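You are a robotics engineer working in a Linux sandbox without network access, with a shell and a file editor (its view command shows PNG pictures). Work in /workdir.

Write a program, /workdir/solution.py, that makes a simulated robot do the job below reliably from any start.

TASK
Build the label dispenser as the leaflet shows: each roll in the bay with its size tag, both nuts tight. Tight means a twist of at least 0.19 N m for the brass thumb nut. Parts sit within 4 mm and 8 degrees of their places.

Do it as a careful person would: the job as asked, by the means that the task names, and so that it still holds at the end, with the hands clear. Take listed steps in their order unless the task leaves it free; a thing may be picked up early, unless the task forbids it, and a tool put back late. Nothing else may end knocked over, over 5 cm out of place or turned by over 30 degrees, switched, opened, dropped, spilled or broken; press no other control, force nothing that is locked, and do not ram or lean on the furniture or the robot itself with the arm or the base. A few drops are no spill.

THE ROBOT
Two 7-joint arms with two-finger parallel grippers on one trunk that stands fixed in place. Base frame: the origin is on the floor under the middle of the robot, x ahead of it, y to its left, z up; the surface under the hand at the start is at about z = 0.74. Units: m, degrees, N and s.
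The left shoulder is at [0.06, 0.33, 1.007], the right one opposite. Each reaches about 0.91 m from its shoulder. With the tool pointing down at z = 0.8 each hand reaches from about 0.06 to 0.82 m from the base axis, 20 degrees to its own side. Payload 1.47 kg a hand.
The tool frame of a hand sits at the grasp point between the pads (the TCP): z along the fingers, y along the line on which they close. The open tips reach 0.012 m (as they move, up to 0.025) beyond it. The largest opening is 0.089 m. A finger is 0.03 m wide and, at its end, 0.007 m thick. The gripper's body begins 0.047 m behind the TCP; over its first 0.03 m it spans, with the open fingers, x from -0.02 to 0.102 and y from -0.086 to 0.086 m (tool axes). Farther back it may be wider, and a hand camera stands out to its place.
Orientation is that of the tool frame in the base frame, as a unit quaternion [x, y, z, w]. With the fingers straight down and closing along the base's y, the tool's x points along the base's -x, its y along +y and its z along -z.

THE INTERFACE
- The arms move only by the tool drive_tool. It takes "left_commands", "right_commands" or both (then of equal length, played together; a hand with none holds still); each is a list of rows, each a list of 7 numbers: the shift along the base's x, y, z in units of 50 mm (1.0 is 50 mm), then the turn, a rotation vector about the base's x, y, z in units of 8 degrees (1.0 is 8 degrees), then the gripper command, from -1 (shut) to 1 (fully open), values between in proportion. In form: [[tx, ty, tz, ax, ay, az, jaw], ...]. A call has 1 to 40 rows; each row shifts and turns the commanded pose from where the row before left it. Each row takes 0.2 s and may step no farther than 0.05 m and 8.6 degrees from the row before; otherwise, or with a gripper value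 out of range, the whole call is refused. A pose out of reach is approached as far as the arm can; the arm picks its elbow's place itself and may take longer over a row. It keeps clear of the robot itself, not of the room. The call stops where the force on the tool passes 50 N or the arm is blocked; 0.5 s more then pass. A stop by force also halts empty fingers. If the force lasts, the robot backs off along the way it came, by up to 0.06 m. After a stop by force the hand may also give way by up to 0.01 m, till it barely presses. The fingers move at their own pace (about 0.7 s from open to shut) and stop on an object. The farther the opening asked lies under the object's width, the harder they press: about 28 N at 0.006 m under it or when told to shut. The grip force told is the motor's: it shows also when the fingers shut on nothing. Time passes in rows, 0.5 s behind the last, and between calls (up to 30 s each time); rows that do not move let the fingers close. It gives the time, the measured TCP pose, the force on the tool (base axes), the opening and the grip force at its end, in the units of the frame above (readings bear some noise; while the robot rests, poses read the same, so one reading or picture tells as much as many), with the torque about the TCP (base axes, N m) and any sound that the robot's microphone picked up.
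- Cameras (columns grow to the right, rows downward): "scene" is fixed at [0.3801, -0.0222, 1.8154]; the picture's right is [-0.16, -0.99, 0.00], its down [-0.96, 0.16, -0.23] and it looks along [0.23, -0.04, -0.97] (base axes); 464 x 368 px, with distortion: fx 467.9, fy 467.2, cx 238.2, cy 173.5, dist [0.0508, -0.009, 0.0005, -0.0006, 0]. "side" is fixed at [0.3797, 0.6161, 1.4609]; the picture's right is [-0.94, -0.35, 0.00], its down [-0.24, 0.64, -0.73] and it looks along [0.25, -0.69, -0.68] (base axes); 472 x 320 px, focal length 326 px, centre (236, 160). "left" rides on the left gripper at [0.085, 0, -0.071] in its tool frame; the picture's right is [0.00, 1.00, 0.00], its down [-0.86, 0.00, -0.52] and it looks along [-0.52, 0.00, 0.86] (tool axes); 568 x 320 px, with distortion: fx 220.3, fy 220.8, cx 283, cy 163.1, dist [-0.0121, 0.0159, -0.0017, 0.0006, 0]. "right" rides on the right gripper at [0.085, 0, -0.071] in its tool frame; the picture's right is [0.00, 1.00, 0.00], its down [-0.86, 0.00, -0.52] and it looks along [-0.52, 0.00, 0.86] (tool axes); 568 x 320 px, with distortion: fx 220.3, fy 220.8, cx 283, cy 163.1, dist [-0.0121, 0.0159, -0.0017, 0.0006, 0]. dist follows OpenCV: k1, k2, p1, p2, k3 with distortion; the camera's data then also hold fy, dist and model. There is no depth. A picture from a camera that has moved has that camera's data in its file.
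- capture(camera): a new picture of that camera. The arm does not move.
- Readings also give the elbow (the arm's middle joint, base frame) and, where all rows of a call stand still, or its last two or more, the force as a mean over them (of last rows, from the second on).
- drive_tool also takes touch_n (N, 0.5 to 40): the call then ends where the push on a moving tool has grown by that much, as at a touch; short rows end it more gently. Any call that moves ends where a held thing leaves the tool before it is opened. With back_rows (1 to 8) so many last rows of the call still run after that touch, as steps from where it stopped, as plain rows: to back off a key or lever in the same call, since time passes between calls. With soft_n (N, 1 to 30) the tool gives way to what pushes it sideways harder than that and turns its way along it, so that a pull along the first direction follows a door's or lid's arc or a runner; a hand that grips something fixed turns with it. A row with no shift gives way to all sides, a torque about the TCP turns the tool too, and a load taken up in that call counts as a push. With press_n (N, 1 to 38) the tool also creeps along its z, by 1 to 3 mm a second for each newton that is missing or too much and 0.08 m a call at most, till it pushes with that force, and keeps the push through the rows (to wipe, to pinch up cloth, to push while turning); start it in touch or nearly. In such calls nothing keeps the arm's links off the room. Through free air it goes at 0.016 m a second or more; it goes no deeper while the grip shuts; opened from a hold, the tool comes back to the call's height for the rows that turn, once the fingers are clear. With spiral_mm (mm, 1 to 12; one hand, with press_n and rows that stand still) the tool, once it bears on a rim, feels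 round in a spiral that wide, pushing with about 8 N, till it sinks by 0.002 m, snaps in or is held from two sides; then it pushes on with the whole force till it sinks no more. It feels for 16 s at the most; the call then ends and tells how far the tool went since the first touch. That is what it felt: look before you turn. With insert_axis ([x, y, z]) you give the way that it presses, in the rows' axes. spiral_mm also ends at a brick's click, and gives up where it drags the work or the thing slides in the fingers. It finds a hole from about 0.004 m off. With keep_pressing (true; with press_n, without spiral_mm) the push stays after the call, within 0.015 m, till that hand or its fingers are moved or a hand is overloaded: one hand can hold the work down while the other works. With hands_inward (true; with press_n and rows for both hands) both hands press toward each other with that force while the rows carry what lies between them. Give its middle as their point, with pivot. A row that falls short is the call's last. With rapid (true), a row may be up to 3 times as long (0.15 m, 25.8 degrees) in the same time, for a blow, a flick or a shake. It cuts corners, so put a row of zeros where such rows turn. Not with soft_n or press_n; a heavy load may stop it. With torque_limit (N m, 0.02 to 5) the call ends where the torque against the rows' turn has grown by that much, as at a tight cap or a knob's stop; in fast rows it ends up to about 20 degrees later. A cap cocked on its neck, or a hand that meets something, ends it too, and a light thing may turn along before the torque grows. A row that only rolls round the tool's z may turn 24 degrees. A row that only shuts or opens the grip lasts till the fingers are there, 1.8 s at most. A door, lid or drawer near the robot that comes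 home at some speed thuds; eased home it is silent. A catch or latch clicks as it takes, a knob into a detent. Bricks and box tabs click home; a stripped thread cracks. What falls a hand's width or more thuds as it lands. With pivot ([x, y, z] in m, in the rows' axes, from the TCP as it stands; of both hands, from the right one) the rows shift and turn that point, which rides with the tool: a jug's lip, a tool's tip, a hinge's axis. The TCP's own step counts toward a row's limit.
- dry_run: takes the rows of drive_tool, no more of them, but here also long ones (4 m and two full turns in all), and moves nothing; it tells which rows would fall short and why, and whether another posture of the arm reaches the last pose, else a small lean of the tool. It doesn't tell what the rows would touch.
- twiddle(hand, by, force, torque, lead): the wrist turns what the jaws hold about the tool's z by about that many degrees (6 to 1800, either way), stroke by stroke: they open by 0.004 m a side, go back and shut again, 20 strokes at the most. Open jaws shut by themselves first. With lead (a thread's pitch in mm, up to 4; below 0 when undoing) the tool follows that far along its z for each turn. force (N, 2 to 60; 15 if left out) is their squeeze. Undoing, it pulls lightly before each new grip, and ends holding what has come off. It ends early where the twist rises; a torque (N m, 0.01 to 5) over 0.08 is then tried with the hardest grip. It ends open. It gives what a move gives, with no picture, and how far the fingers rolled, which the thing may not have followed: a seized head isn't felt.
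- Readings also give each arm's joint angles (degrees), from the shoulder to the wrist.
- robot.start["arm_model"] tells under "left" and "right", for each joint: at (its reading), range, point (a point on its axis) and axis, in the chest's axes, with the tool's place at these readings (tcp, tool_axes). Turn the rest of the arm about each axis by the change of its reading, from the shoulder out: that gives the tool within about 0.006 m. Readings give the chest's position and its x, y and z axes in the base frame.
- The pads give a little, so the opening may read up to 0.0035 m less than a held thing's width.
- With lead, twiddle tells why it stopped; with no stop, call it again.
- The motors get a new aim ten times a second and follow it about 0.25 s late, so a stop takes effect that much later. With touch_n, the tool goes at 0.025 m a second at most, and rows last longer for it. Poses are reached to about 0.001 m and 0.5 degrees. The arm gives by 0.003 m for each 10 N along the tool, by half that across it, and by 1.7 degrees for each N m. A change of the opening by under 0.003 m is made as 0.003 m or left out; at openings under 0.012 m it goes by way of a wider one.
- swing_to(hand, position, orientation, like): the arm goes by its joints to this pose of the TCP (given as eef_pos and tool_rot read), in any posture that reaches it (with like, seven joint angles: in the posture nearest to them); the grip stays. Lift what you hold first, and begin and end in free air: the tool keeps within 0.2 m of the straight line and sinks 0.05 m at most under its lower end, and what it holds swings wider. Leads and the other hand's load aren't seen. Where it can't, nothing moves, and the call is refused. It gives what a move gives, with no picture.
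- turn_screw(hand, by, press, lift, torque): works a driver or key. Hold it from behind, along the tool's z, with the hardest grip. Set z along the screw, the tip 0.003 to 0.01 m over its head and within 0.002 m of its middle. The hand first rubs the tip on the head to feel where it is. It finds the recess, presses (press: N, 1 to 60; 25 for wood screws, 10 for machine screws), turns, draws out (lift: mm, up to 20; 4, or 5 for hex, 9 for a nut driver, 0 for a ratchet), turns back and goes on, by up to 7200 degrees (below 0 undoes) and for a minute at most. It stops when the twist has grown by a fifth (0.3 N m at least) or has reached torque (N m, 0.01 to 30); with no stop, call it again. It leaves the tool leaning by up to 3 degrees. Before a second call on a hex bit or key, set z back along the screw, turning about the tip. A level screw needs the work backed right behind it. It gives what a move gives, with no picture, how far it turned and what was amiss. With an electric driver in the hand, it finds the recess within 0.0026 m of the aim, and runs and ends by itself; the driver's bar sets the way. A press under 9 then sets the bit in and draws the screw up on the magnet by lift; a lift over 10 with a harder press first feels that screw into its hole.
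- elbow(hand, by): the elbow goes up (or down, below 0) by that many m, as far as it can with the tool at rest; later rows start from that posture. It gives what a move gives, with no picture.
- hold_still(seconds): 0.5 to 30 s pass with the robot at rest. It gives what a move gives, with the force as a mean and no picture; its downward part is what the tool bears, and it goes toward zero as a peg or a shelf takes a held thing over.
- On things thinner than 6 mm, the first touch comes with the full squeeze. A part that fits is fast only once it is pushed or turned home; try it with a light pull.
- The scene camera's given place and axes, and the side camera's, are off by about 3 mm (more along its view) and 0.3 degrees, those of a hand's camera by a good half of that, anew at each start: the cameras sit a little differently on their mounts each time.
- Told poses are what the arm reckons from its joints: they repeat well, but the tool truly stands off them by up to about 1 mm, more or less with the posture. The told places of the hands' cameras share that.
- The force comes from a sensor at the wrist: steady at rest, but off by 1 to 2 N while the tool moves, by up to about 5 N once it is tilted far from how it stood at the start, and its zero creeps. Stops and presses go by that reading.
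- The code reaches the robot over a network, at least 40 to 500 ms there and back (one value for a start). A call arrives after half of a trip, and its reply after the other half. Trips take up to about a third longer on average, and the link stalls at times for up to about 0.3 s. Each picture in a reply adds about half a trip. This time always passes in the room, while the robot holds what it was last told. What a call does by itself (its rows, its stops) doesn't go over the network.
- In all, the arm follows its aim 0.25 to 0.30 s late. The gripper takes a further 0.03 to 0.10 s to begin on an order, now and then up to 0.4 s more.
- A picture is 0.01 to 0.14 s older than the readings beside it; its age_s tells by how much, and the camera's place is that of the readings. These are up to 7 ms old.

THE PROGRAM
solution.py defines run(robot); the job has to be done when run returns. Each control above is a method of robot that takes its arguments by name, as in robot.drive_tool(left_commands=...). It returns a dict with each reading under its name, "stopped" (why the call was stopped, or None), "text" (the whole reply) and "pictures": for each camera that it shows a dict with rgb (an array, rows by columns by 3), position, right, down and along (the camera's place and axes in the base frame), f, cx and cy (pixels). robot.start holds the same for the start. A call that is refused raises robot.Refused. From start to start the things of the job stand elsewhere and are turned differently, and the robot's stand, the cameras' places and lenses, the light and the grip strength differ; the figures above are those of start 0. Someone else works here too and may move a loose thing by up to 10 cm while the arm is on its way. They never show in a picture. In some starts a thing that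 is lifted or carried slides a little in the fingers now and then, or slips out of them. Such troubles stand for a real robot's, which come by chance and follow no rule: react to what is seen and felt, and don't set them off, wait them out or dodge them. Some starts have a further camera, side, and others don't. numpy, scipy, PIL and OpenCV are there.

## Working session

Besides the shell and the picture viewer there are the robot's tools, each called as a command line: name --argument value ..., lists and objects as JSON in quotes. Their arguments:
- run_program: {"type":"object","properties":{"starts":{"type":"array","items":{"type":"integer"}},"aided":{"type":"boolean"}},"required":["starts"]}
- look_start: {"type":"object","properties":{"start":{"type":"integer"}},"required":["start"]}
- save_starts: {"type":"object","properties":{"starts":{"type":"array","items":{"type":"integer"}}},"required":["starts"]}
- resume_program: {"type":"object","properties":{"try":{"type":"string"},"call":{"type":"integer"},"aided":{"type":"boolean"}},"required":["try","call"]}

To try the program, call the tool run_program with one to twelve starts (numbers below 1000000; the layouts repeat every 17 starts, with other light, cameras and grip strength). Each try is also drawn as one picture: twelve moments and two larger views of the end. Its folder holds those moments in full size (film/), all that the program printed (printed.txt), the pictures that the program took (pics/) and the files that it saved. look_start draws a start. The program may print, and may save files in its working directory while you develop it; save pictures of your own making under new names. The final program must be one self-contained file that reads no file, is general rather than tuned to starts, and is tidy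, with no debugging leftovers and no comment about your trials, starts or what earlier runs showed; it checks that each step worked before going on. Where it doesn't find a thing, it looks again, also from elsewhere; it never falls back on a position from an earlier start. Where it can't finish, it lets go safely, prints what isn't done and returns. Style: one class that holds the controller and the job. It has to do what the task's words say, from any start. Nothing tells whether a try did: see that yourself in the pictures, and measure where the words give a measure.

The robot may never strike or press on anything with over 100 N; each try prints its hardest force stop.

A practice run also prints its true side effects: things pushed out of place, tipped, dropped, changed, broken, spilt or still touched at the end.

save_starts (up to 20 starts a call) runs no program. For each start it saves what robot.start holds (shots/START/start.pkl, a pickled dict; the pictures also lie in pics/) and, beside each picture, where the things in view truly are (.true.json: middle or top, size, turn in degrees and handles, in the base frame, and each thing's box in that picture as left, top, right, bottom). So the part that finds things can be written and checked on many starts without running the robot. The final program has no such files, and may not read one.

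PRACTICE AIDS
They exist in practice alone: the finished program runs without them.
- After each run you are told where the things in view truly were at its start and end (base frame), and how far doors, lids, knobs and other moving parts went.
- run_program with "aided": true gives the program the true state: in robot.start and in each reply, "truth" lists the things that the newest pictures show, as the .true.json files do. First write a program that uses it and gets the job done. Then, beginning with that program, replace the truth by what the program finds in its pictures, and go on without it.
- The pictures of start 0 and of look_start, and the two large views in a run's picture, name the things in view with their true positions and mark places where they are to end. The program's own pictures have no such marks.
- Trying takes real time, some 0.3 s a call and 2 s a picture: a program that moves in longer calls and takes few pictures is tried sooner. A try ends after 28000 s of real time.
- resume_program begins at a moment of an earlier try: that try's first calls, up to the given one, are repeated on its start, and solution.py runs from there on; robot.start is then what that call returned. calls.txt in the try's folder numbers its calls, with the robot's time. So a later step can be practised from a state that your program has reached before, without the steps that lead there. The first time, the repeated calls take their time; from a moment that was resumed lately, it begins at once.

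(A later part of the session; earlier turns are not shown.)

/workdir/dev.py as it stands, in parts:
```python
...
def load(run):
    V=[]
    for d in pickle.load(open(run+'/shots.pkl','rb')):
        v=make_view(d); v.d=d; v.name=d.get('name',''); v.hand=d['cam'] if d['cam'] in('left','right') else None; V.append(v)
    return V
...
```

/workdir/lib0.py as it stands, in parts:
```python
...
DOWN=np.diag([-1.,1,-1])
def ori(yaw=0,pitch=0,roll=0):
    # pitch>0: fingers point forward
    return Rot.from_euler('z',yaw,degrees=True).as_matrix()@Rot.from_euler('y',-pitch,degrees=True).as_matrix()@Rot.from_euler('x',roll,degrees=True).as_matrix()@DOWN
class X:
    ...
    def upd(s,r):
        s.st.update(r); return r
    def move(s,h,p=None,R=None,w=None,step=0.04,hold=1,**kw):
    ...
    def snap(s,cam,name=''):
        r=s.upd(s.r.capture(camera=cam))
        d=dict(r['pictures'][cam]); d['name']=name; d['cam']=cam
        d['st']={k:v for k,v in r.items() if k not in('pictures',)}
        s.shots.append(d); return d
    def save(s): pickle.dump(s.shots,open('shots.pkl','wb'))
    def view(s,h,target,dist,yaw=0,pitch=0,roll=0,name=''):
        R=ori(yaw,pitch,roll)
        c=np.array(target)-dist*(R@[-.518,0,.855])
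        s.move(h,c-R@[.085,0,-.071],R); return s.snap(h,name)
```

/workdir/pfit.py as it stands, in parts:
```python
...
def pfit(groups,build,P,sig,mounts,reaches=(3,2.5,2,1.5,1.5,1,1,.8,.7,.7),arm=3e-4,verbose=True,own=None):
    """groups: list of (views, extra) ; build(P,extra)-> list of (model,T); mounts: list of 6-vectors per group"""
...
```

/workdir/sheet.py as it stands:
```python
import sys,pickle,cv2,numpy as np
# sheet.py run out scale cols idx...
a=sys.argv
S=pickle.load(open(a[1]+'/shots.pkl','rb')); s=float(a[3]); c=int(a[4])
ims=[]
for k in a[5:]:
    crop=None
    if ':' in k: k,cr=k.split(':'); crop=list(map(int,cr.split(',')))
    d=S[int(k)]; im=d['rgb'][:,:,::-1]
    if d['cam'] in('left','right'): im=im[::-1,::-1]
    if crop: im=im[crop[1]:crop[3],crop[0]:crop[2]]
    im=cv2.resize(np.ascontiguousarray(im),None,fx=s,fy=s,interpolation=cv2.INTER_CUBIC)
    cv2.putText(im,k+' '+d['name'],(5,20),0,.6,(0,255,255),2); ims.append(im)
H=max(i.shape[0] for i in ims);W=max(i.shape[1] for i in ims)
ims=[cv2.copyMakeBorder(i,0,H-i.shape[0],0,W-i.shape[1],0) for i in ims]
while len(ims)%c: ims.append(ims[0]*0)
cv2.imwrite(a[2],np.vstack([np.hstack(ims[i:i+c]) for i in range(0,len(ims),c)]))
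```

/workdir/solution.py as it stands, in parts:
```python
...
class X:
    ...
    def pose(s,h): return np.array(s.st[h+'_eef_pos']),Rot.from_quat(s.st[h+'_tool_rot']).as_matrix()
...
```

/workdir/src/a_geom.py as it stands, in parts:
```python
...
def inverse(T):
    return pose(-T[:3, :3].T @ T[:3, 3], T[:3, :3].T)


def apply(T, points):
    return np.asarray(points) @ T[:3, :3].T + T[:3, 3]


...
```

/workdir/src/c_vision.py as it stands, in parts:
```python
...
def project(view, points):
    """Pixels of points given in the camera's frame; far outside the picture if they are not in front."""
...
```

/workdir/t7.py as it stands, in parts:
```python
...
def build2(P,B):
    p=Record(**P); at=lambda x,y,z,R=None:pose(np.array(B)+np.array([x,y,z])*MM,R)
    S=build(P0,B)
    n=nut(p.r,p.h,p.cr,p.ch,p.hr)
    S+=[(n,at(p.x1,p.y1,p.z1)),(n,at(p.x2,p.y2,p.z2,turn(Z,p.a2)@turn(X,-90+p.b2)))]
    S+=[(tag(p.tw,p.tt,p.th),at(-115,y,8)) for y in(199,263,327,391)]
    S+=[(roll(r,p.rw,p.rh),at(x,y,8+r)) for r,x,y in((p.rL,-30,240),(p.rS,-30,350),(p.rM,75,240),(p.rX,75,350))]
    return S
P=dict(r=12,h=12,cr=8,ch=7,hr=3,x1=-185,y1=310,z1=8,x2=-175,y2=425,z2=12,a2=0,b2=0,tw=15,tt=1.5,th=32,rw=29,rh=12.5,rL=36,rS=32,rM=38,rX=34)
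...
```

View /workdir/v/a.png

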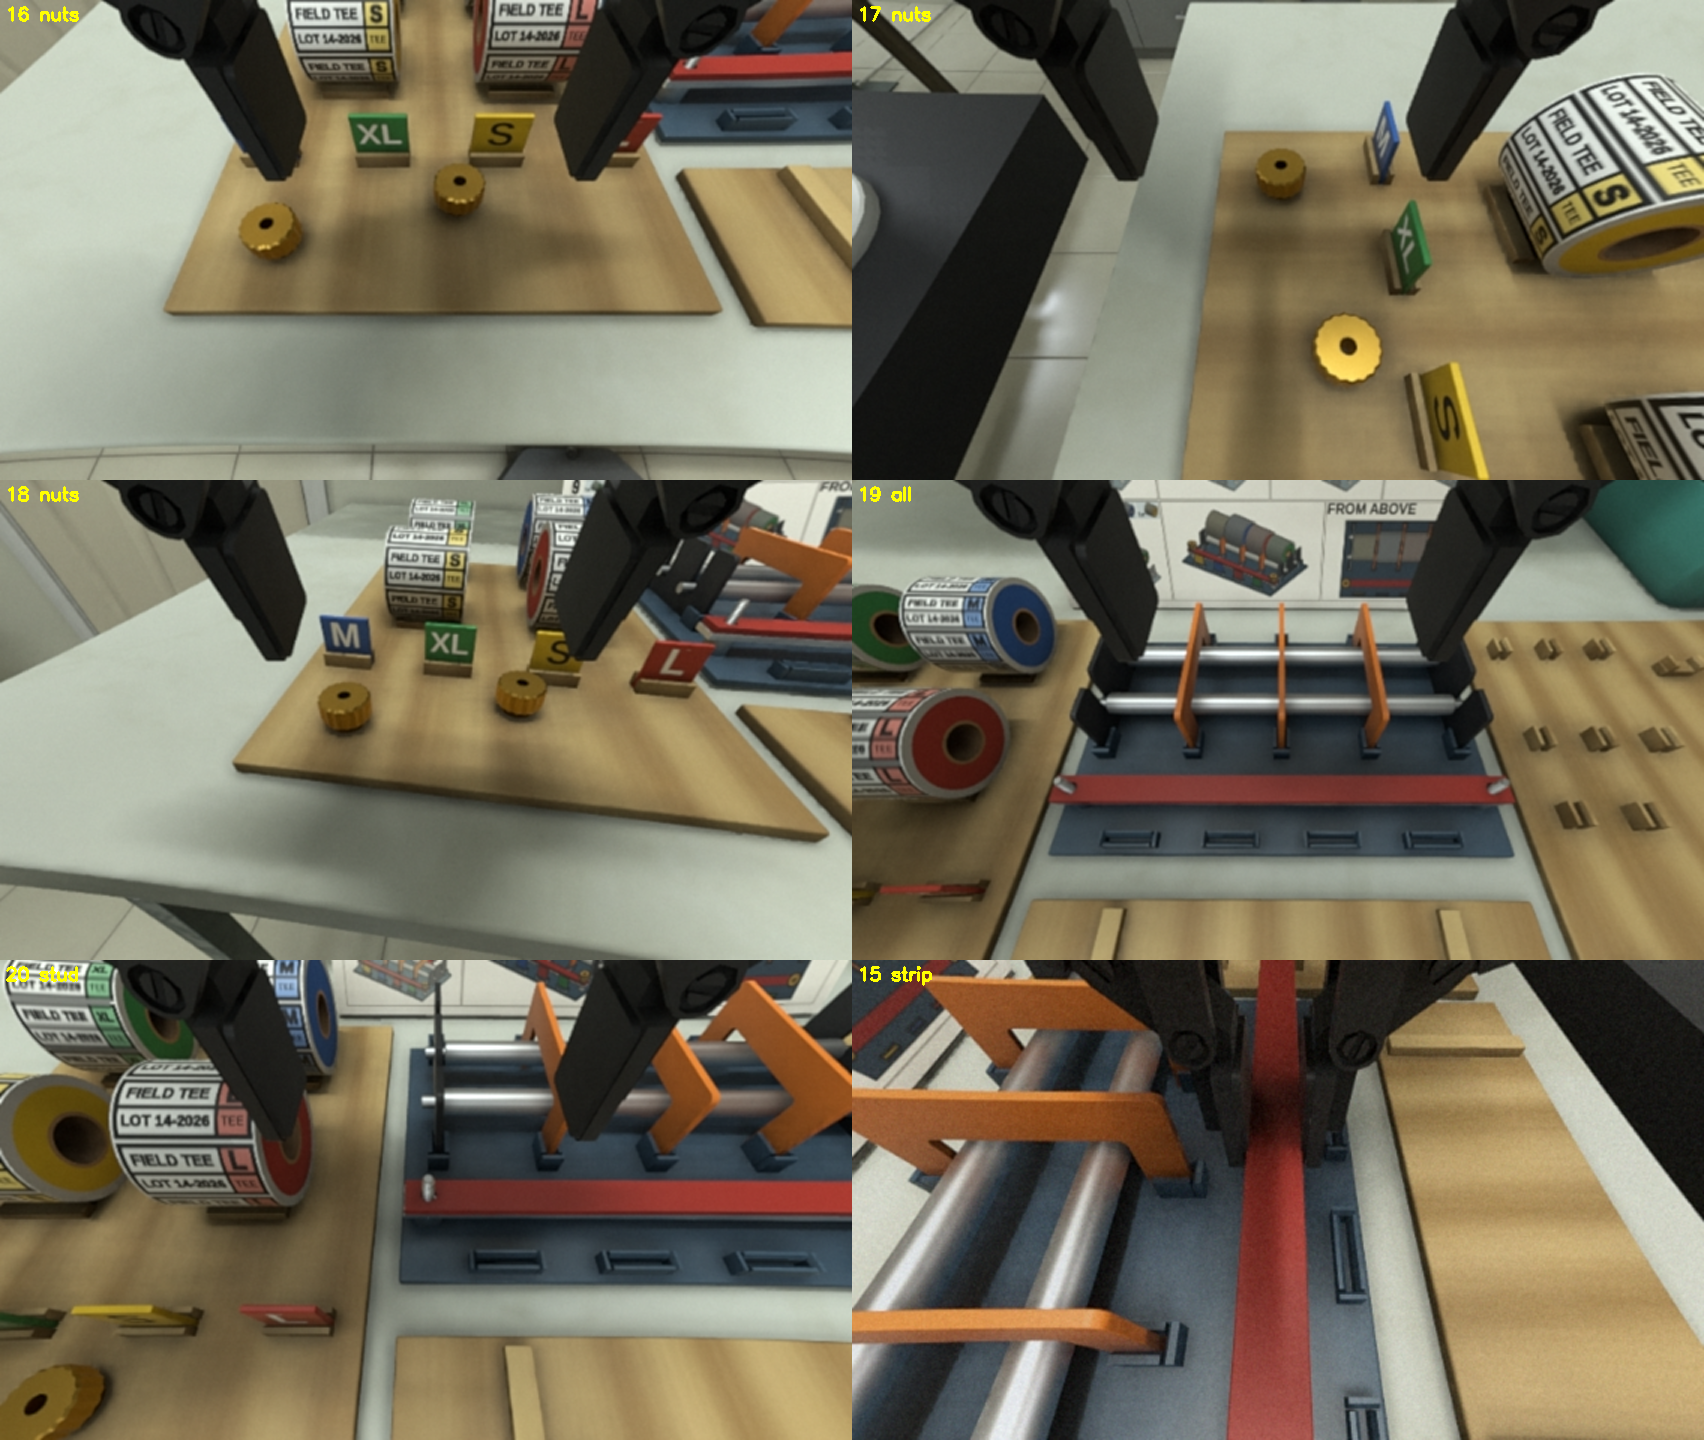

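```bash
cd /workdir && export OMP_NUM_THREADS=1 OPENBLAS_NUM_THREADS=1 && tail -n +36 runs/006_start5/solution.py && cat > t9.py <<'E'
from t7 import *
V=load('runs/006_start5')[16:21]; B=np.array([.5,0,.74])
from scipy.optimize import least_squares
def b3(P,B):
    S=build2({**P00,**P},B); return S[:1]+S[6:17]+S[-8:]+([(S[-10][0],pose(B+np.array([P['x%d'%k],P['y%d'%k],8])*MM)) for k in(1,2)] if P else [])
P00=dict(r=12.3,h=11.4,cr=8.9,ch=5.1,hr=3,x1=-185,y1=310,z1=8,x2=-175,y2=425,z2=12,a2=0,b2=0,tw=15,tt=1.5,th=32,rw=29,rh=12.5,rL=36,rS=32,rM=38,rX=34)
M=[np.zeros(6)]; G=[(V,B)]
pfit(G,b3,{},{},M,(4,4,3,3,2,2,1))
def tri(obs):
    f=lambda p:np.concatenate([project(V[i],apply(inverse(V[i].pose),B+p*MM))-(V[i].size-1-np.array(uv)/1.5) for i,uv in obs])
    r=least_squares(f,[-180,350,20.]); print(r.x,r.fun); return r.x
a=tri([(0,(266,223)),(1,(1281-852,164)),(2,(343,695-480))]); b=tri([(0,(460,181)),(1,(1348-852,346)),(2,(522,682-480))])
pfit(G,b3,dict(x1=a[0],y1=a[1],x2=b[0],y2=b[1]),{},M,(2,2,1,1))
E
python t9.py
```

```text
        s.move(h,c-R@[.085,0,-.071],R); return s.snap(h,name)
def run(robot):
    x=X(robot); B=np.array([.5,0,.74]); h='right'
    P=lambda a,b,c:B+np.array([a,b,c])*1e-3
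    def go(h,p,R=None,**k):
        r=x.move(h,p,R,**k)
        for i in range(2):
            if not r['stopped'] and np.linalg.norm(x.pose(h)[0]-p)>.0003 and not k.get('touch_n'): r=x.move(h,p,R)
        return r
    def put(h,p,R,n=4):
        go(h,p+[0,0,.018],R)
        r=x.move(h,p+[0,0,-.003],R,step=.003,touch_n=n); print('  put dz',(x.pose(h)[0]-p)*1000,r['text'][-200:] if r['stopped'] else '')
        r=x.move(h,x.pose(h)[0]+[0,0,-.005],R,step=.002,touch_n=12); print('  put dz',(x.pose(h)[0]-p)*1000,[l for l in r['text'].split('\n') if 'sound' in l or 'hear' in l])
    x.move('left',[.35,.45,1.0],ori())
    def plate(src,dst,z):
        x.move(h,P(*src,130),ori(),w=.025); go(h,P(*src,z),ori()); x.move(h,w=0,hold=3); x.snap(h,'held')
        x.move(h,P(*src,z+15),step=.01); x.move(h,P(*src,130)); x.move(h,P(*dst,130)); put(h,P(*dst,z),ori()); x.snap(h,'put')
        x.move(h,w=.025,hold=2); x.move(h,P(*dst,130))
    plate((-115,-200),(33,134),60); plate((-115,-245),(33,-134),60)
    for y,xx in((-345,57),(-395,9)):
        x.move(h,P(-40,y,130),ori(),w=.035); go(h,P(-40,y,38),ori()); x.move(h,w=0,hold=3); x.move(h,P(-40,y,140),step=.02);x.snap(h,'roller')
        x.move(h,P(-40,-150,140),ori(-90)); x.move(h,P(xx,0,120)); put(h,P(xx,0,44),ori(-90)); x.snap(h,'put')
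        x.move(h,w=.028,hold=2); x.move(h,P(xx,0,130))
    plate((35,-200),(33,67),66); plate((35,-245),(33,0),66); plate((35,-290),(33,-67),66)
    for xx,z in((-190,38),(-140,42)):
        x.move(h,P(xx,0,130),ori(-90),w=.035); go(h,P(xx,0,36),ori(-90)); x.move(h,w=0,hold=3); x.move(h,P(xx,0,80),step=.02)
        x.move(h,P(-57,0,80)); go(h,P(-57,0,68),ori(-90)); x.snap(h,'strip'); put(h,P(-57,0,z+2),ori(-90)); x.move(h,w=.03,hold=2); x.move(h,P(-57,0,130))
    x.move(h,[.4,-.35,1.0],ori(),w=.089)
    x.view('left',P(-170,300,15),.16,name='nuts'); x.view('left',P(-170,340,15),.16,yaw=90,name='nuts');x.view('left',P(-170,330,15),.17,pitch=20,name='nuts')
    x.move('left',P(-100,150,200)); x.view('left',P(0,0,30),.25,name='all'); x.view('left',P(-57,140,30),.17,name='stud')
    x.save()

mounts [[ 0.76  1.44  1.15 -0.15  2.31  1.35]]
arm sd [0.2  0.07 0.19 0.42 0.19 0.95]
{0: 0.71, 10: 0.73, 11: 0.69, 13: 0.76, 14: 0.75, 16: 0.79, 17: 0.79, 18: 0.55, 15: 0.56, 2: 0.43, 5: 0.61, 6: 0.53, 12: 0.78, 19: 0.87, 1: 0.34, 3: 0.54, 4: 0.59, 7: 0.65, 8: 0.81, 9: 0.72}
[-169.44  375.07   25.2 ] [ 0.13  0.3   0.26 -0.68  0.35  0.21]
[-144.99  285.91   25.15] [ 0.42  0.48  0.32 -0.52  0.28  0.  ]
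x1=-169.43±0.11 y1=375.55±0.11 x2=-144.76±0.08 y2=286.30±0.08
mounts [[ 0.85  1.24  1.18 -0.93  2.19  1.03]]
arm sd [0.15 0.08 0.21 0.4  0.24 0.95]
{0: 0.69, 10: 0.73, 11: 0.69, 13: 0.77, 14: 0.77, 16: 0.79, 17: 0.79, 18: 0.57, 20: 0.81, 21: 0.74, 15: 0.61, 2: 0.43, 5: 0.6, 6: 0.52, 12: 0.81, 19: 0.78, 1: 0.34, 3: 0.55, 4: 0.6, 7: 0.67, 8: 0.8, 9: 0.74}
```

```bash
cd /workdir && cp lib0.py solution.py && cat >> solution.py <<'E'
def run(robot):
    x=X(robot); B=np.array([.5,0,.74]); h='left'
    x.upd(robot.hold_still(seconds=.5))
    P=lambda a,b,c:B+np.array([a,b,c])*1e-3
    def go(h,p,R=None,**k):
        r=x.move(h,p,R,**k)
        for i in range(2):
            if not r['stopped'] and np.linalg.norm(x.pose(h)[0]-p)>.0003 and not k.get('touch_n'): r=x.move(h,p,R)
        return r
    def say(r): print('   >>',[l for l in r['text'].split('\n') if not l.startswith(('left_','right_','chest','time'))],(x.pose(h)[0]-B)*1000,r[h+'_wrist_force'],r[h+'_torque'],r[h+'_opening'],r[h+'_joint angles'],r['time_s'])
    x.view('right',P(-57,140,45),.16,yaw=20,pitch=20); x.move('right',P(-57,-30,160),ori(-0,0,0))
    x.move(h,P(-169.4,375.5,130),ori(90),w=.04); go(h,P(-169.4,375.5,36),ori(90)); x.move(h,w=0,hold=3); x.snap(h,'held')
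    x.move(h,P(-169.4,375.5,130)); x.snap(h,'held'); x.move(h,P(-57,140,130),ori(90)); go(h,P(-57,140,80),ori(90)); x.snap(h,'over')
    x.move('right',P(-57,-60,160)); x.snap('right','side')
    r=x.move(h,P(-57,140,55),step=.002,touch_n=3); say(r); x.snap(h,'touch'); x.snap('right','side')
    for k in range(3):
        r=x.upd(robot.twiddle(hand=h,by=1800,force=15,torque=.25,lead=1.)); say(r); x.snap(h,'tw'); x.snap('right','side')
        if r['stopped']: break
    x.save()
E
```

```text
(no output)
```

resume_program --try "006_start5" --call 164 --aided true

```text
start 5: the program ran to its end; ended at 417 s after 31 calls; force stops 1, the hardest at 64 N; side effects: none; picture: runs/008_start5/film.png
truly, at the start (base frame, m): dispenser base middle [0.5, 0.0, 0.762], turned -90.0 degrees; notched cheek middle [0.385, -0.2, 0.775], turned -90.0 degrees; notched cheek middle [0.385, -0.245, 0.775], turned -90.0 degrees; roll divider middle [0.535, -0.2, 0.775], turned -90.0 degrees; roll divider middle [0.535, -0.245, 0.775], turned -90.0 degrees; roll divider middle [0.535, -0.29, 0.775], turned -90.0 degrees; bed roller middle [0.46, -0.345, 0.764], turned 0.0 degrees; bed roller middle [0.46, -0.395, 0.764], turned 0.0 degrees; small size roll middle [0.47, 0.35, 0.78], turned -90.0 degrees; small size tag middle [0.385, 0.263, 0.764], turned -90.0 degrees; medium size roll middle [0.575, 0.24, 0.786], turned -90.0 degrees; medium size tag middle [0.385, 0.391, 0.764], turned -90.0 degrees; large size roll middle [0.47, 0.24, 0.784], turned -90.0 degrees; large size tag middle [0.385, 0.199, 0.764], turned -90.0 degrees; extra large size roll middle [0.575, 0.35, 0.782], turned -90.0 degrees; extra large size tag middle [0.385, 0.327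, 0.764], turned -90.0 degrees
truly, at the end (base frame, m): dispenser base middle [0.5, 0.0, 0.762], turned -90.0 degrees; notched cheek middle [0.533, 0.134, 0.775], turned -90.0 degrees; notched cheek middle [0.533, -0.134, 0.775], turned -90.0 degrees; roll divider middle [0.534, 0.067, 0.775], turned -90.0 degrees; roll divider middle [0.533, 0.0, 0.775], turned -90.0 degrees; roll divider middle [0.534, -0.067, 0.775], turned -90.0 degrees; bed roller middle [0.557, -0.001, 0.77], turned -90.0 degrees; bed roller middle [0.51, 0.001, 0.77], turned -90.0 degrees; small size roll middle [0.47, 0.35, 0.78], turned -90.0 degrees; small size tag middle [0.385, 0.263, 0.764], turned -90.0 degrees; medium size roll middle [0.575, 0.24, 0.786], turned -90.0 degrees; medium size tag middle [0.385, 0.391, 0.764], turned -90.0 degrees; large size roll middle [0.47, 0.239, 0.784], turned -88.0 degrees; large size tag middle [0.385, 0.199, 0.764], turned -90.0 degrees; extra large size roll middle [0.575, 0.35, 0.782], turned -90.0 degrees; extra large size tag middle [0.385, 0.327, 0.764], turned -90.0 degrees
 -47.9] []
left t 247.4 err [0.  0.1 0. ] [0. 0. 0.] F [0.3, 0.0, 1.0] T [0.01, 0.03, 0.0] w 0.0259 28.2 q [62.4, -64.8, -84.9, 161.2, -76.6, 68.1, -47.9] []
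left t 249.0 err [-0.3 -0.4  0.3] [0. 0. 0.] F [0.1, 0.1, 0.5] T [-0.01, 0.02, 0.0] w 0.0259 28.0 q [57.8, -69.0, -62.9, 157.5, -57.4, 80.6, -52.4] []
left t 251.4 err [-0.2  5.1 -2.6] [-1.4 -0.2 -0.2] F [-4.2, 15.5, -1.2] T [-1.18, -0.32, -0.38] w 0.0259 27.7 q [118.1, -43.3, -85.9, 132.1, -49.6, 61.8, -28.3] []
left t 252.7 err [ 0.7 -4.8  3.2] [0.8 0.2 0.4] F [0.4, 2.7, 0.9] T [-0.3, 0.05, -0.01] w 0.0259 27.5 q [127.8, -42.3, -96.6, 131.5, -53.2, 57.6, -24.5] []
left t 253.7 err [-0.7 -0.4 -0.1] [ 0.8  0.2 -0.1] F [0.2, -0.1, 0.2] T [0.02, 0.03, 0.0] w 0.0259 27.4 q [127.0, -42.4, -96.6, 132.2, -53.8, 57.2, -25.1] []
left t 254.8 err [ 0.3  0.5 -0.4] [-0.4 -0.2 -0.1] F [0.3, 0.0, 0.6] T [0.01, 0.04, 0.0] w 0.0259 27.6 q [125.6, -42.8, -96.2, 133.0, -54.3, 55.9, -25.4] []
right t 255.9 err [ 0.3 -0.3  0.1] [ 0.1 -0.1  0. ] F [-0.3, 0.7, 0.2] T [-0.1, -0.04, 0.0] w 0.0889 0.1 q [24.4, 5.3, 11.3, 122.0, -2.4, 54.1, -143.0] []
STOP stopped in row 10 (left hand): the force on the tool changed by as much as was asked; the commanded pose now lies on the row's line, as far along as the tool got
left t 258.8 err [-0.2  0.5  9. ] [-0.2  0.2 -0. ] F [0.2, 0.6, 1.3] T [-0.03, 0.11, -0.01] w 0.0259 28.1 q [127.7, -43.4, -99.5, 133.3, -56.2, 54.0, -24.3] []
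   >> ["left joints allow a turn about the tool's z of: [160.0, -230.0]", 'stops so far: 1, the hardest at 64 N', "stopped in row 10 (left hand): the force on the tool changed by as much as was asked; the commanded pose now lies on the row's line, as far along as the tool got"] [-57.2 140.5  64. ] [0.2, 0.6, 1.3] [-0.03, 0.11, -0.01] 0.0259 [127.7, -43.4, -99.5, 133.3, -56.2, 54.0, -24.3] 258.8
   >> ['stops so far: 1, the hardest at 64 N', 'fingers rolled: 1040.0', 'strokes: 7'] [-57.1 139.8  61.8] [0.0, -0.2, 1.0] [0.03, 0.0, 0.0] 0.0388 [126.9, -58.0, -94.5, 131.3, -67.1, 66.8, -158.1] 321.1
   >> ['stops so far: 1, the hardest at 64 N', 'fingers rolled: 900.0', 'strokes: 6'] [-57.  139.5  60.6] [0.3, -0.2, 1.0] [0.03, 0.05, -0.01] 0.0388 [127.3, -57.9, -94.6, 131.4, -67.9, 67.0, -158.4] 381.8
   >> ['stops so far: 1, the hardest at 64 N', 'fingers rolled: 231.0', 'strokes: 4', 'stopped: the twist at the wrist rose to the torque asked for'] [-57.3 139.7  60.1] [0.2, -0.2, 0.8] [0.03, 0.05, 0.0] 0.0388 [134.5, -30.2, -107.7, 134.2, -44.0, 45.5, 4.0] 416.7
```

```bash
cd /workdir && cut -c1-220 runs/008_start5/printed.txt | head -20; tail -32 runs/008_start5/calls.txt; python sheet.py runs/008_start5 v/a.png 1.3 3 0 1 2 3 4 5 6 7 8 9 11 12
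```

```text
STOP stopped in row 14 (left hand): the force on the tool passed its limit at 64 N (the readings are from after the stop) (hand on the other arm); the commanded pose is now the measured one
right t 237.2 err [  8.4 -46.6   6.8] [ 2.4  1.9 -2.3] F [2.7, -2.4, 2.4] T [-0.04, 0.03, -0.11] w 0.0875 0.1 q [37.4, 15.9, 11.9, 122.9, -24.7, 25.5, -127.8] []
right t 239.0 err [-1.8 -1.9 -1.8] [-1.5  0.6  0.2] F [-0.2, 0.6, 0.2] T [-0.09, -0.03, 0.0] w 0.0889 0.1 q [26.4, 8.3, 12.4, 118.7, -3.2, 54.7, -139.6] []
left t 242.3 err [-0.2 -0.5 -1.1] [0. 0. 0.] F [0.1, 0.0, 0.8] T [0.0, 0.02, -0.01] w 0.0399 0.0 q [57.8, -69.6, -63.3, 157.7, -58.0, 80.7, -52.2] []
left t 243.7 err [-0.4 -0.1 -0.1] [-0.  -0.2  0. ] F [0.3, 0.0, 1.0] T [0.0, 0.05, 0.0] w 0.0399 0.1 q [61.9, -65.0, -85.0, 161.6, -77.1, 67.9, -47.9] []
left t 244.8 err [1.1 0.7 0. ] [-0.  -0.2  0. ] F [0.1, 0.1, 1.1] T [0.0, 0.02, 0.0] w 0.0399 0.0 q [62.0, -65.0, -85.1, 161.3, -77.1, 67.8, -48.0] []
left t 245.8 err [-0.2 -0.1 -0.2] [0.1 0.2 0. ] F [0.2, 0.0, 1.0] T [0.01, 0.04, 0.0] w 0.0399 0.0 q [62.4, -64.8, -84.9, 161.2, -76.6, 68.1, -47.9] []
left t 247.4 err [0.  0.1 0. ] [0. 0. 0.] F [0.3, 0.0, 1.0] T [0.01, 0.03, 0.0] w 0.0259 28.2 q [62.4, -64.8, -84.9, 161.2, -76.6, 68.1, -47.9] []
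left t 249.0 err [-0.3 -0.4  0.3] [0. 0. 0.] F [0.1, 0.1, 0.5] T [-0.01, 0.02, 0.0] w 0.0259 28.0 q [57.8, -69.0, -62.9, 157.5, -57.4, 80.6, -52.4] []
left t 251.4 err [-0.2  5.1 -2.6] [-1.4 -0.2 -0.2] F [-4.2, 15.5, -1.2] T [-1.18, -0.32, -0.38] w 0.0259 27.7 q [118.1, -43.3, -85.9, 132.1, -49.6, 61.8, -28.3] []
left t 252.7 err [ 0.7 -4.8  3.2] [0.8 0.2 0.4] F [0.4, 2.7, 0.9] T [-0.3, 0.05, -0.01] w 0.0259 27.5 q [127.8, -42.3, -96.6, 131.5, -53.2, 57.6, -24.5] []
left t 253.7 err [-0.7 -0.4 -0.1] [ 0.8  0.2 -0.1] F [0.2, -0.1, 0.2] T [0.02, 0.03, 0.0] w 0.0259 27.4 q [127.0, -42.4, -96.6, 132.2, -53.8, 57.2, -25.1] []
left t 254.8 err [ 0.3  0.5 -0.4] [-0.4 -0.2 -0.1] F [0.3, 0.0, 0.6] T [0.01, 0.04, 0.0] w 0.0259 27.6 q [125.6, -42.8, -96.2, 133.0, -54.3, 55.9, -25.4] []
right t 255.9 err [ 0.3 -0.3  0.1] [ 0.1 -0.1  0. ] F [-0.3, 0.7, 0.2] T [-0.1, -0.04, 0.0] w 0.0889 0.1 q [24.4, 5.3, 11.3, 122.0, -2.4, 54.1, -143.0] []
STOP stopped in row 10 (left hand): the force on the tool changed by as much as was asked; the commanded pose now lies on the row's line, as far along as the tool got
left t 258.8 err [-0.2  0.5  9. ] [-0.2  0.2 -0. ] F [0.2, 0.6, 1.3] T [-0.03, 0.11, -0.01] w 0.0259 28.1 q [127.7, -43.4, -99.5, 133.3, -56.2, 54.0, -24.3] []
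   >> ["left joints allow a turn about the tool's z of: [160.0, -230.0]", 'stops so far: 1, the hardest at 64 N', "stopped in row 10 (left hand): the force on the tool changed by as much as was asked; the commanded pose 
   >> ['stops so far: 1, the hardest at 64 N', 'fingers rolled: 1040.0', 'strokes: 7'] [-57.1 139.8  61.8] [0.0, -0.2, 1.0] [0.03, 0.0, 0.0] 0.0388 [126.9, -58.0, -94.5, 131.3, -67.1, 66.8, -158.1] 321.1
   >> ['stops so far: 1, the hardest at 64 N', 'fingers rolled: 900.0', 'strokes: 6'] [-57.  139.5  60.6] [0.3, -0.2, 1.0] [0.03, 0.05, -0.01] 0.0388 [127.3, -57.9, -94.6, 131.4, -67.9, 67.0, -158.4] 381.8
   >> ['stops so far: 1, the hardest at 64 N', 'fingers rolled: 231.0', 'strokes: 4', 'stopped: the twist at the wrist rose to the torque asked for'] [-57.3 139.7  60.1] [0.2, -0.2, 0.8] [0.03, 0.05, 0.0] 0.0388 [134.5, 
164 232.7 s capture
165 233.9 s hold_still
166 237.2 s drive_tool
167 237.3 s capture
168 239.0 s drive_tool
169 242.3 s drive_tool
170 243.7 s drive_tool
171 244.8 s drive_tool
172 245.8 s drive_tool
173 247.4 s drive_tool
174 247.5 s capture
175 249.0 s drive_tool
176 249.1 s capture
177 251.4 s drive_tool
178 252.7 s drive_tool
179 253.7 s drive_tool
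180 254.8 s drive_tool
181 254.8 s capture
182 255.9 s drive_tool
183 256.0 s capture
184 258.8 s drive_tool
185 258.9 s capture
186 259.0 s capture
187 321.1 s twiddle
188 321.2 s capture
189 321.4 s capture
190 381.8 s twiddle
191 381.9 s capture
192 382.0 s capture
193 416.7 s twiddle
194 416.8 s capture
195 416.9 s capture
```

View /workdir/v/a.png

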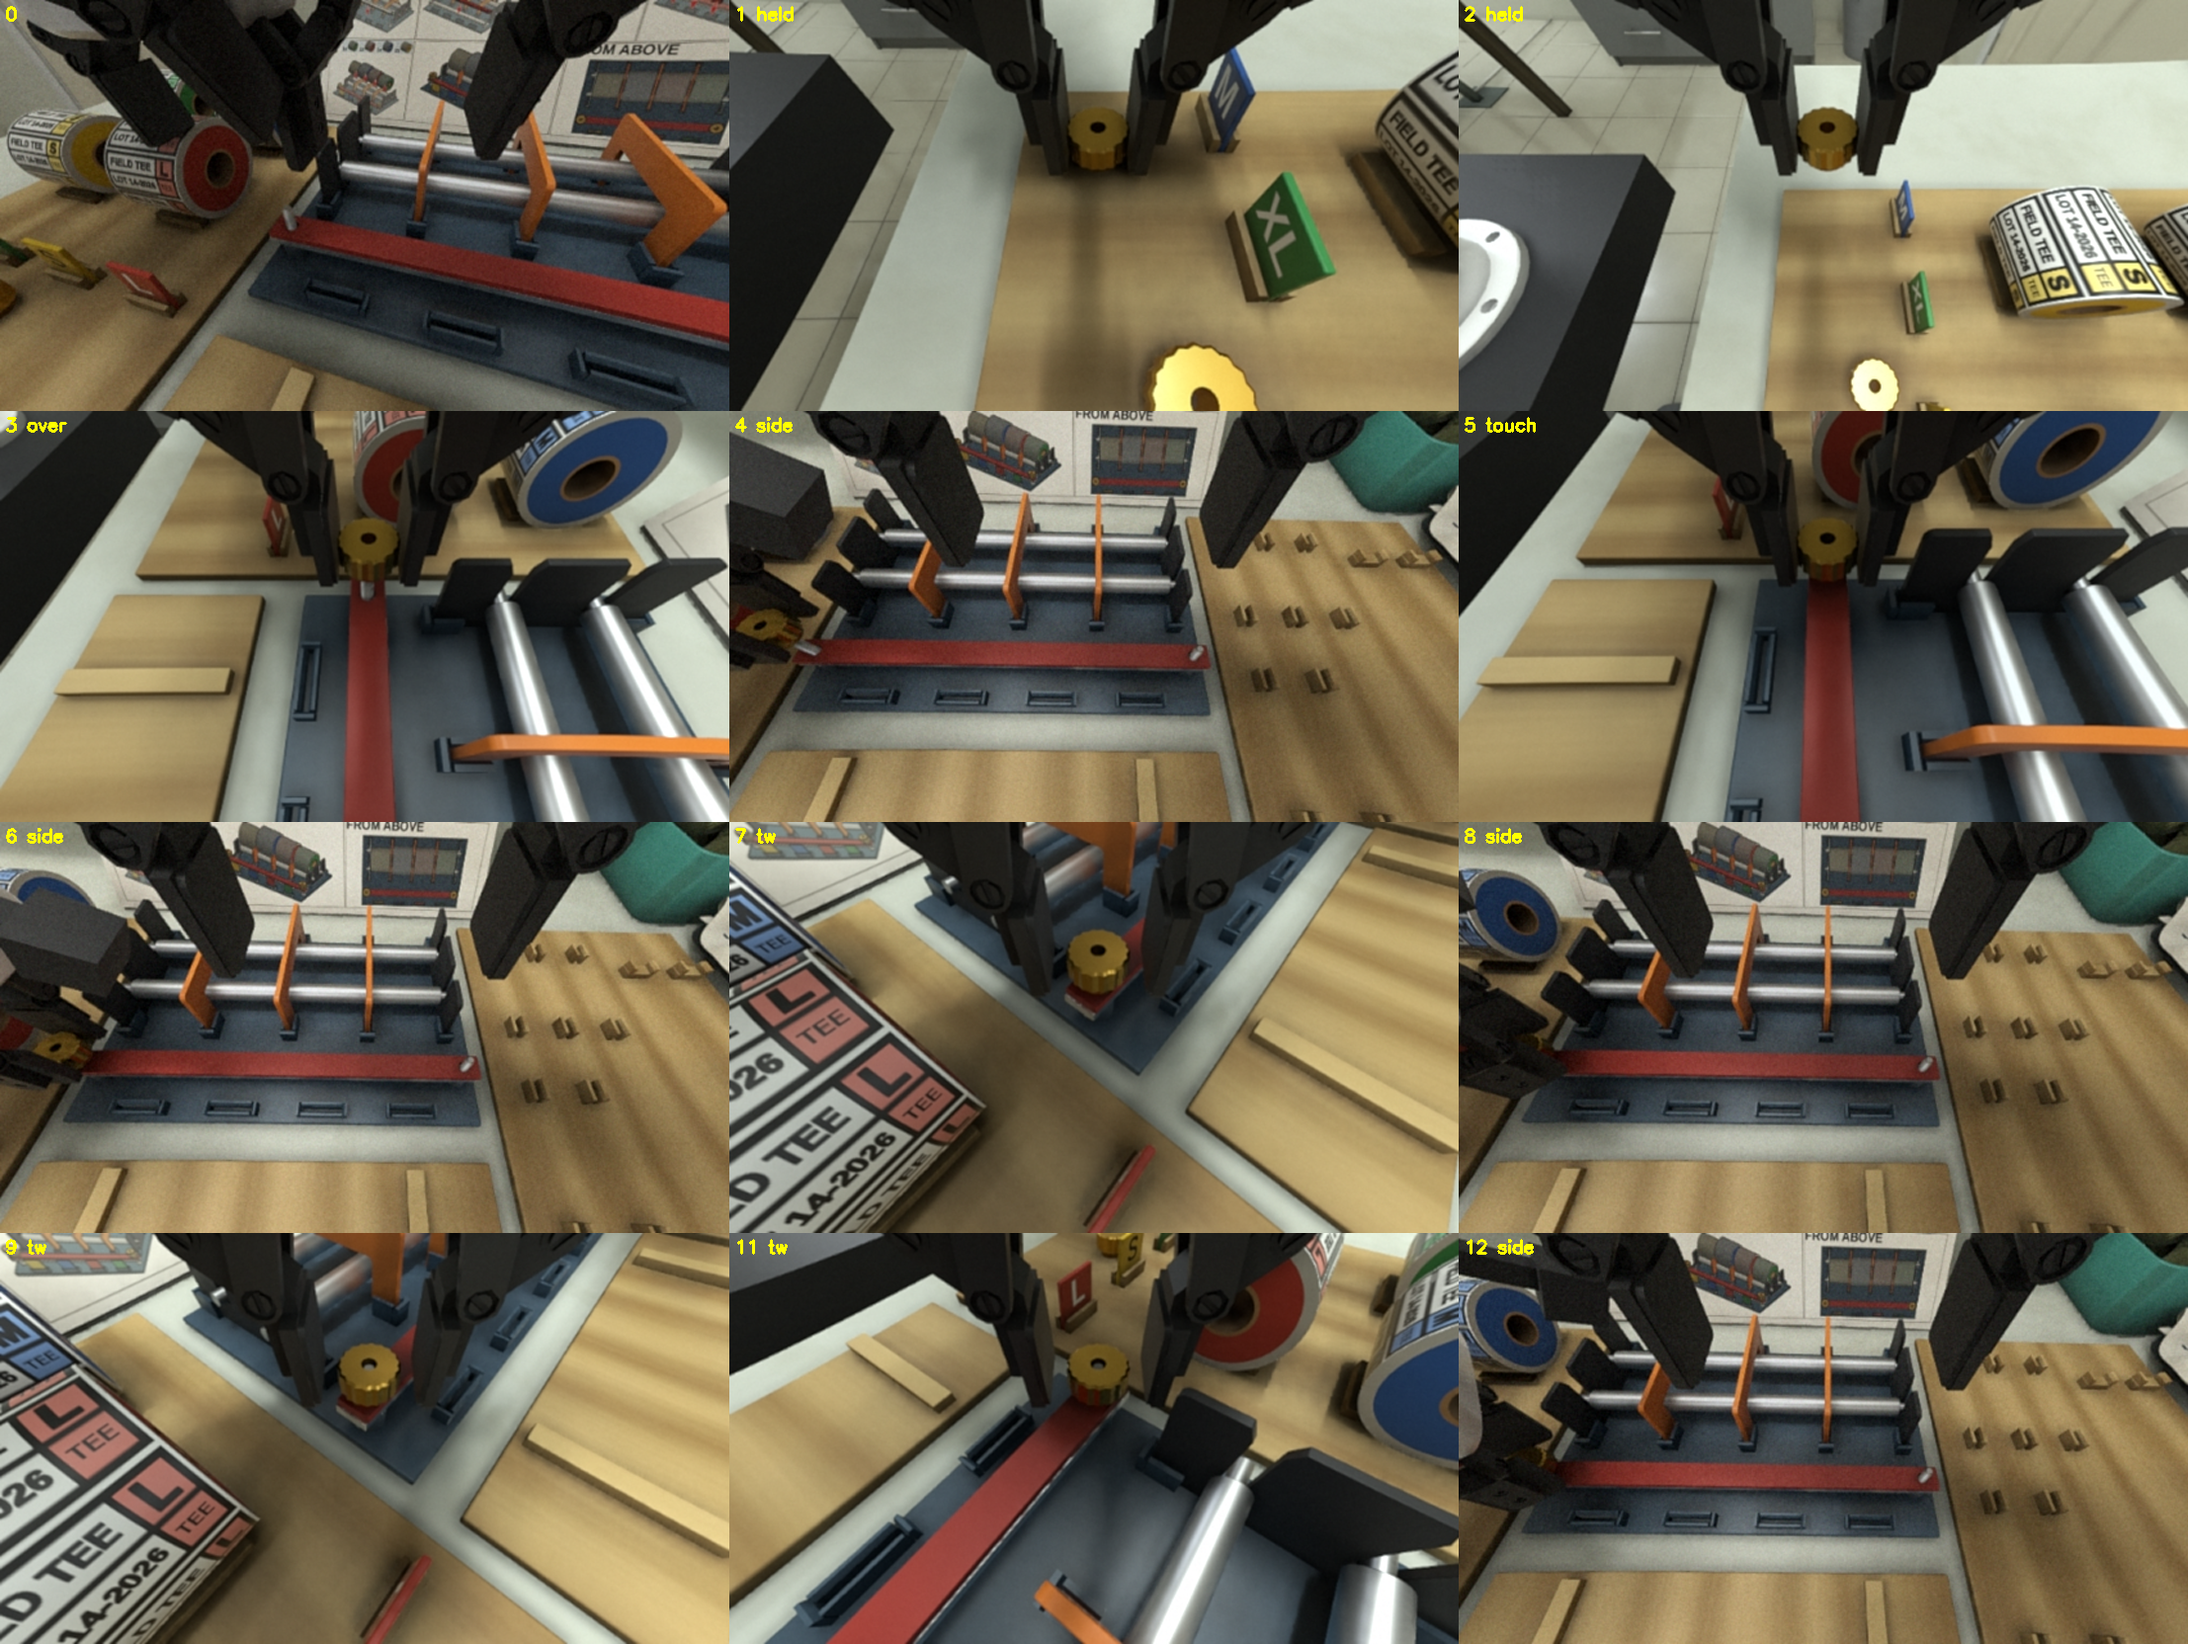

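View /workdir/runs/008_start5/film.png

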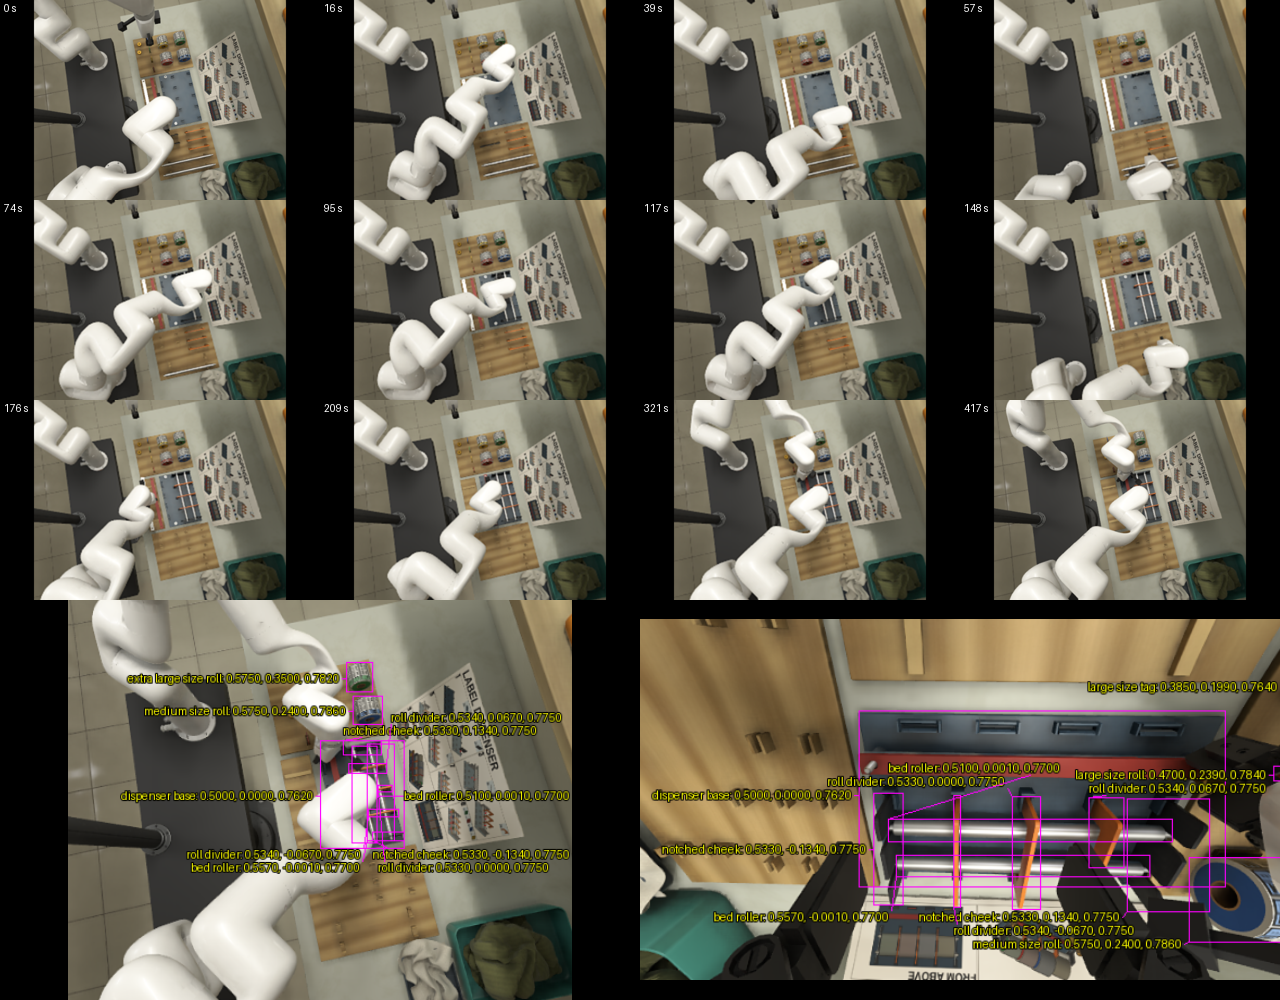

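```bash
cd /workdir
python -c "
import json;d=json.load(open('shots/5/pics/000_scene.true.json'));print({k:v for k,v in d.items() if k!='things'});print(d['things'][1]);print(d['things'][-2])"
cp lib0.py solution.py && cat >> solution.py <<'E'
def run(robot):
    import builtins,sys
    x=X(robot); B=np.array([.5,0,.74]); h='left'
    global print
    log=open('log.txt','w'); out=builtins.print; print=lambda *a:out(*a,file=log)
    x.upd(robot.hold_still(seconds=.5))
    P=lambda a,b,c:B+np.array([a,b,c])*1e-3
    def go(h,p,R=None,**k):
        r=x.move(h,p,R,**k)
        for i in range(2):
            if not r['stopped'] and np.linalg.norm(x.pose(h)[0]-p)>.0003 and not k.get('touch_n'): r=x.move(h,p,R)
        return r
    def say(r): out('   >>',[l[:60] for l in r['text'].split('\n') if not l.startswith(('left','right_','chest','time','stops'))],np.round((x.pose(h)[0]-B)*1000,1),round(Rot.from_matrix(x.pose(h)[1]@DOWN).as_euler('zyx',degrees=True)[0],1),r[h+'_wrist_force'],r[h+'_torque'],r[h+'_opening'],r[h+'_grasp_force'])
    x.move('right',[.4,-.4,1.])
    say(x.move(h,w=0,hold=3))
    for lim in(.1,.2,.3,.4,.5,.7):
        say(x.upd(robot.drive_tool(left_commands=[[0,0,0,0,0,-1/8,-1]]*40,torque_limit=lim)))
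        say(x.upd(robot.drive_tool(left_commands=[[0,0,0,0,0,0,-1]]*3)))
        x.move(h,w=.034,hold=2); x.move(h,w=0,hold=3)
    x.move(h,w=.04,hold=2); x.move(h,P(-57,140,150),ori(90))
    for ys,yd in((263,100.5),(391,33.5),(199,-33.5),(327,-100.5)):
        x.move(h,P(-115,ys,110),ori(90),w=.02); go(h,P(-115,ys,49),ori(90)); say(x.move(h,w=0,hold=3)); x.move(h,P(-115,ys,100),step=.02)
        x.move(h,P(-85,yd,100)); go(h,P(-85,yd,62),ori(90)); x.snap(h,'tag'); say(x.move(h,P(-85,yd,45),step=.003,touch_n=4)); x.move(h,w=.014,hold=2); x.move(h,P(-85,yd,110))
    for xs,ys,r,yd in((-30,350,32,100.5),(75,240,38,33.5),(-30,240,36,-33.5),(75,350,34,-100.5)):
        x.move(h,P(-50,200,180),ori(90),w=.089); x.move(h,P(xs,ys,160),ori(90),w=.089); go(h,P(xs,ys,8+r+8),ori(90)); say(x.move(h,w=0,hold=3)); x.snap(h,'roll'); say(x.move(h,P(xs,ys,170),step=.02))
        z=30+((r+8)**2-24**2)**.5+8
        x.move(h,P(33,yd,170)); go(h,P(33,yd,z+40),ori(90)); x.snap(h,'roll'); say(x.move(h,P(33,yd,z-4),step=.004,touch_n=6)); out(z); x.move(h,w=.089,hold=2); x.move(h,P(33,yd,170))
    x.move(h,P(-100,50,200),ori());x.snap(h)
    x.save()
E
```

```text
{'time_s': 0.0}
{'name': 'notched cheek', 'centre': [0.385, -0.2, 0.775], 'size': [0.004, 0.11, 0.054], 'yaw': -90.0, 'tilt': 0, 'foot_top_z': [0.748, 0.802], 'box': [251, 246, 266, 251]}
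{'name': 'extra large size roll', 'centre': [0.575, 0.35, 0.782], 'size': [0.058, 0.068, 0.068], 'yaw': -90.0, 'tilt': 0, 'foot_top_z': [0.748, 0.816], 'box': [256, 57, 280, 84]}
```

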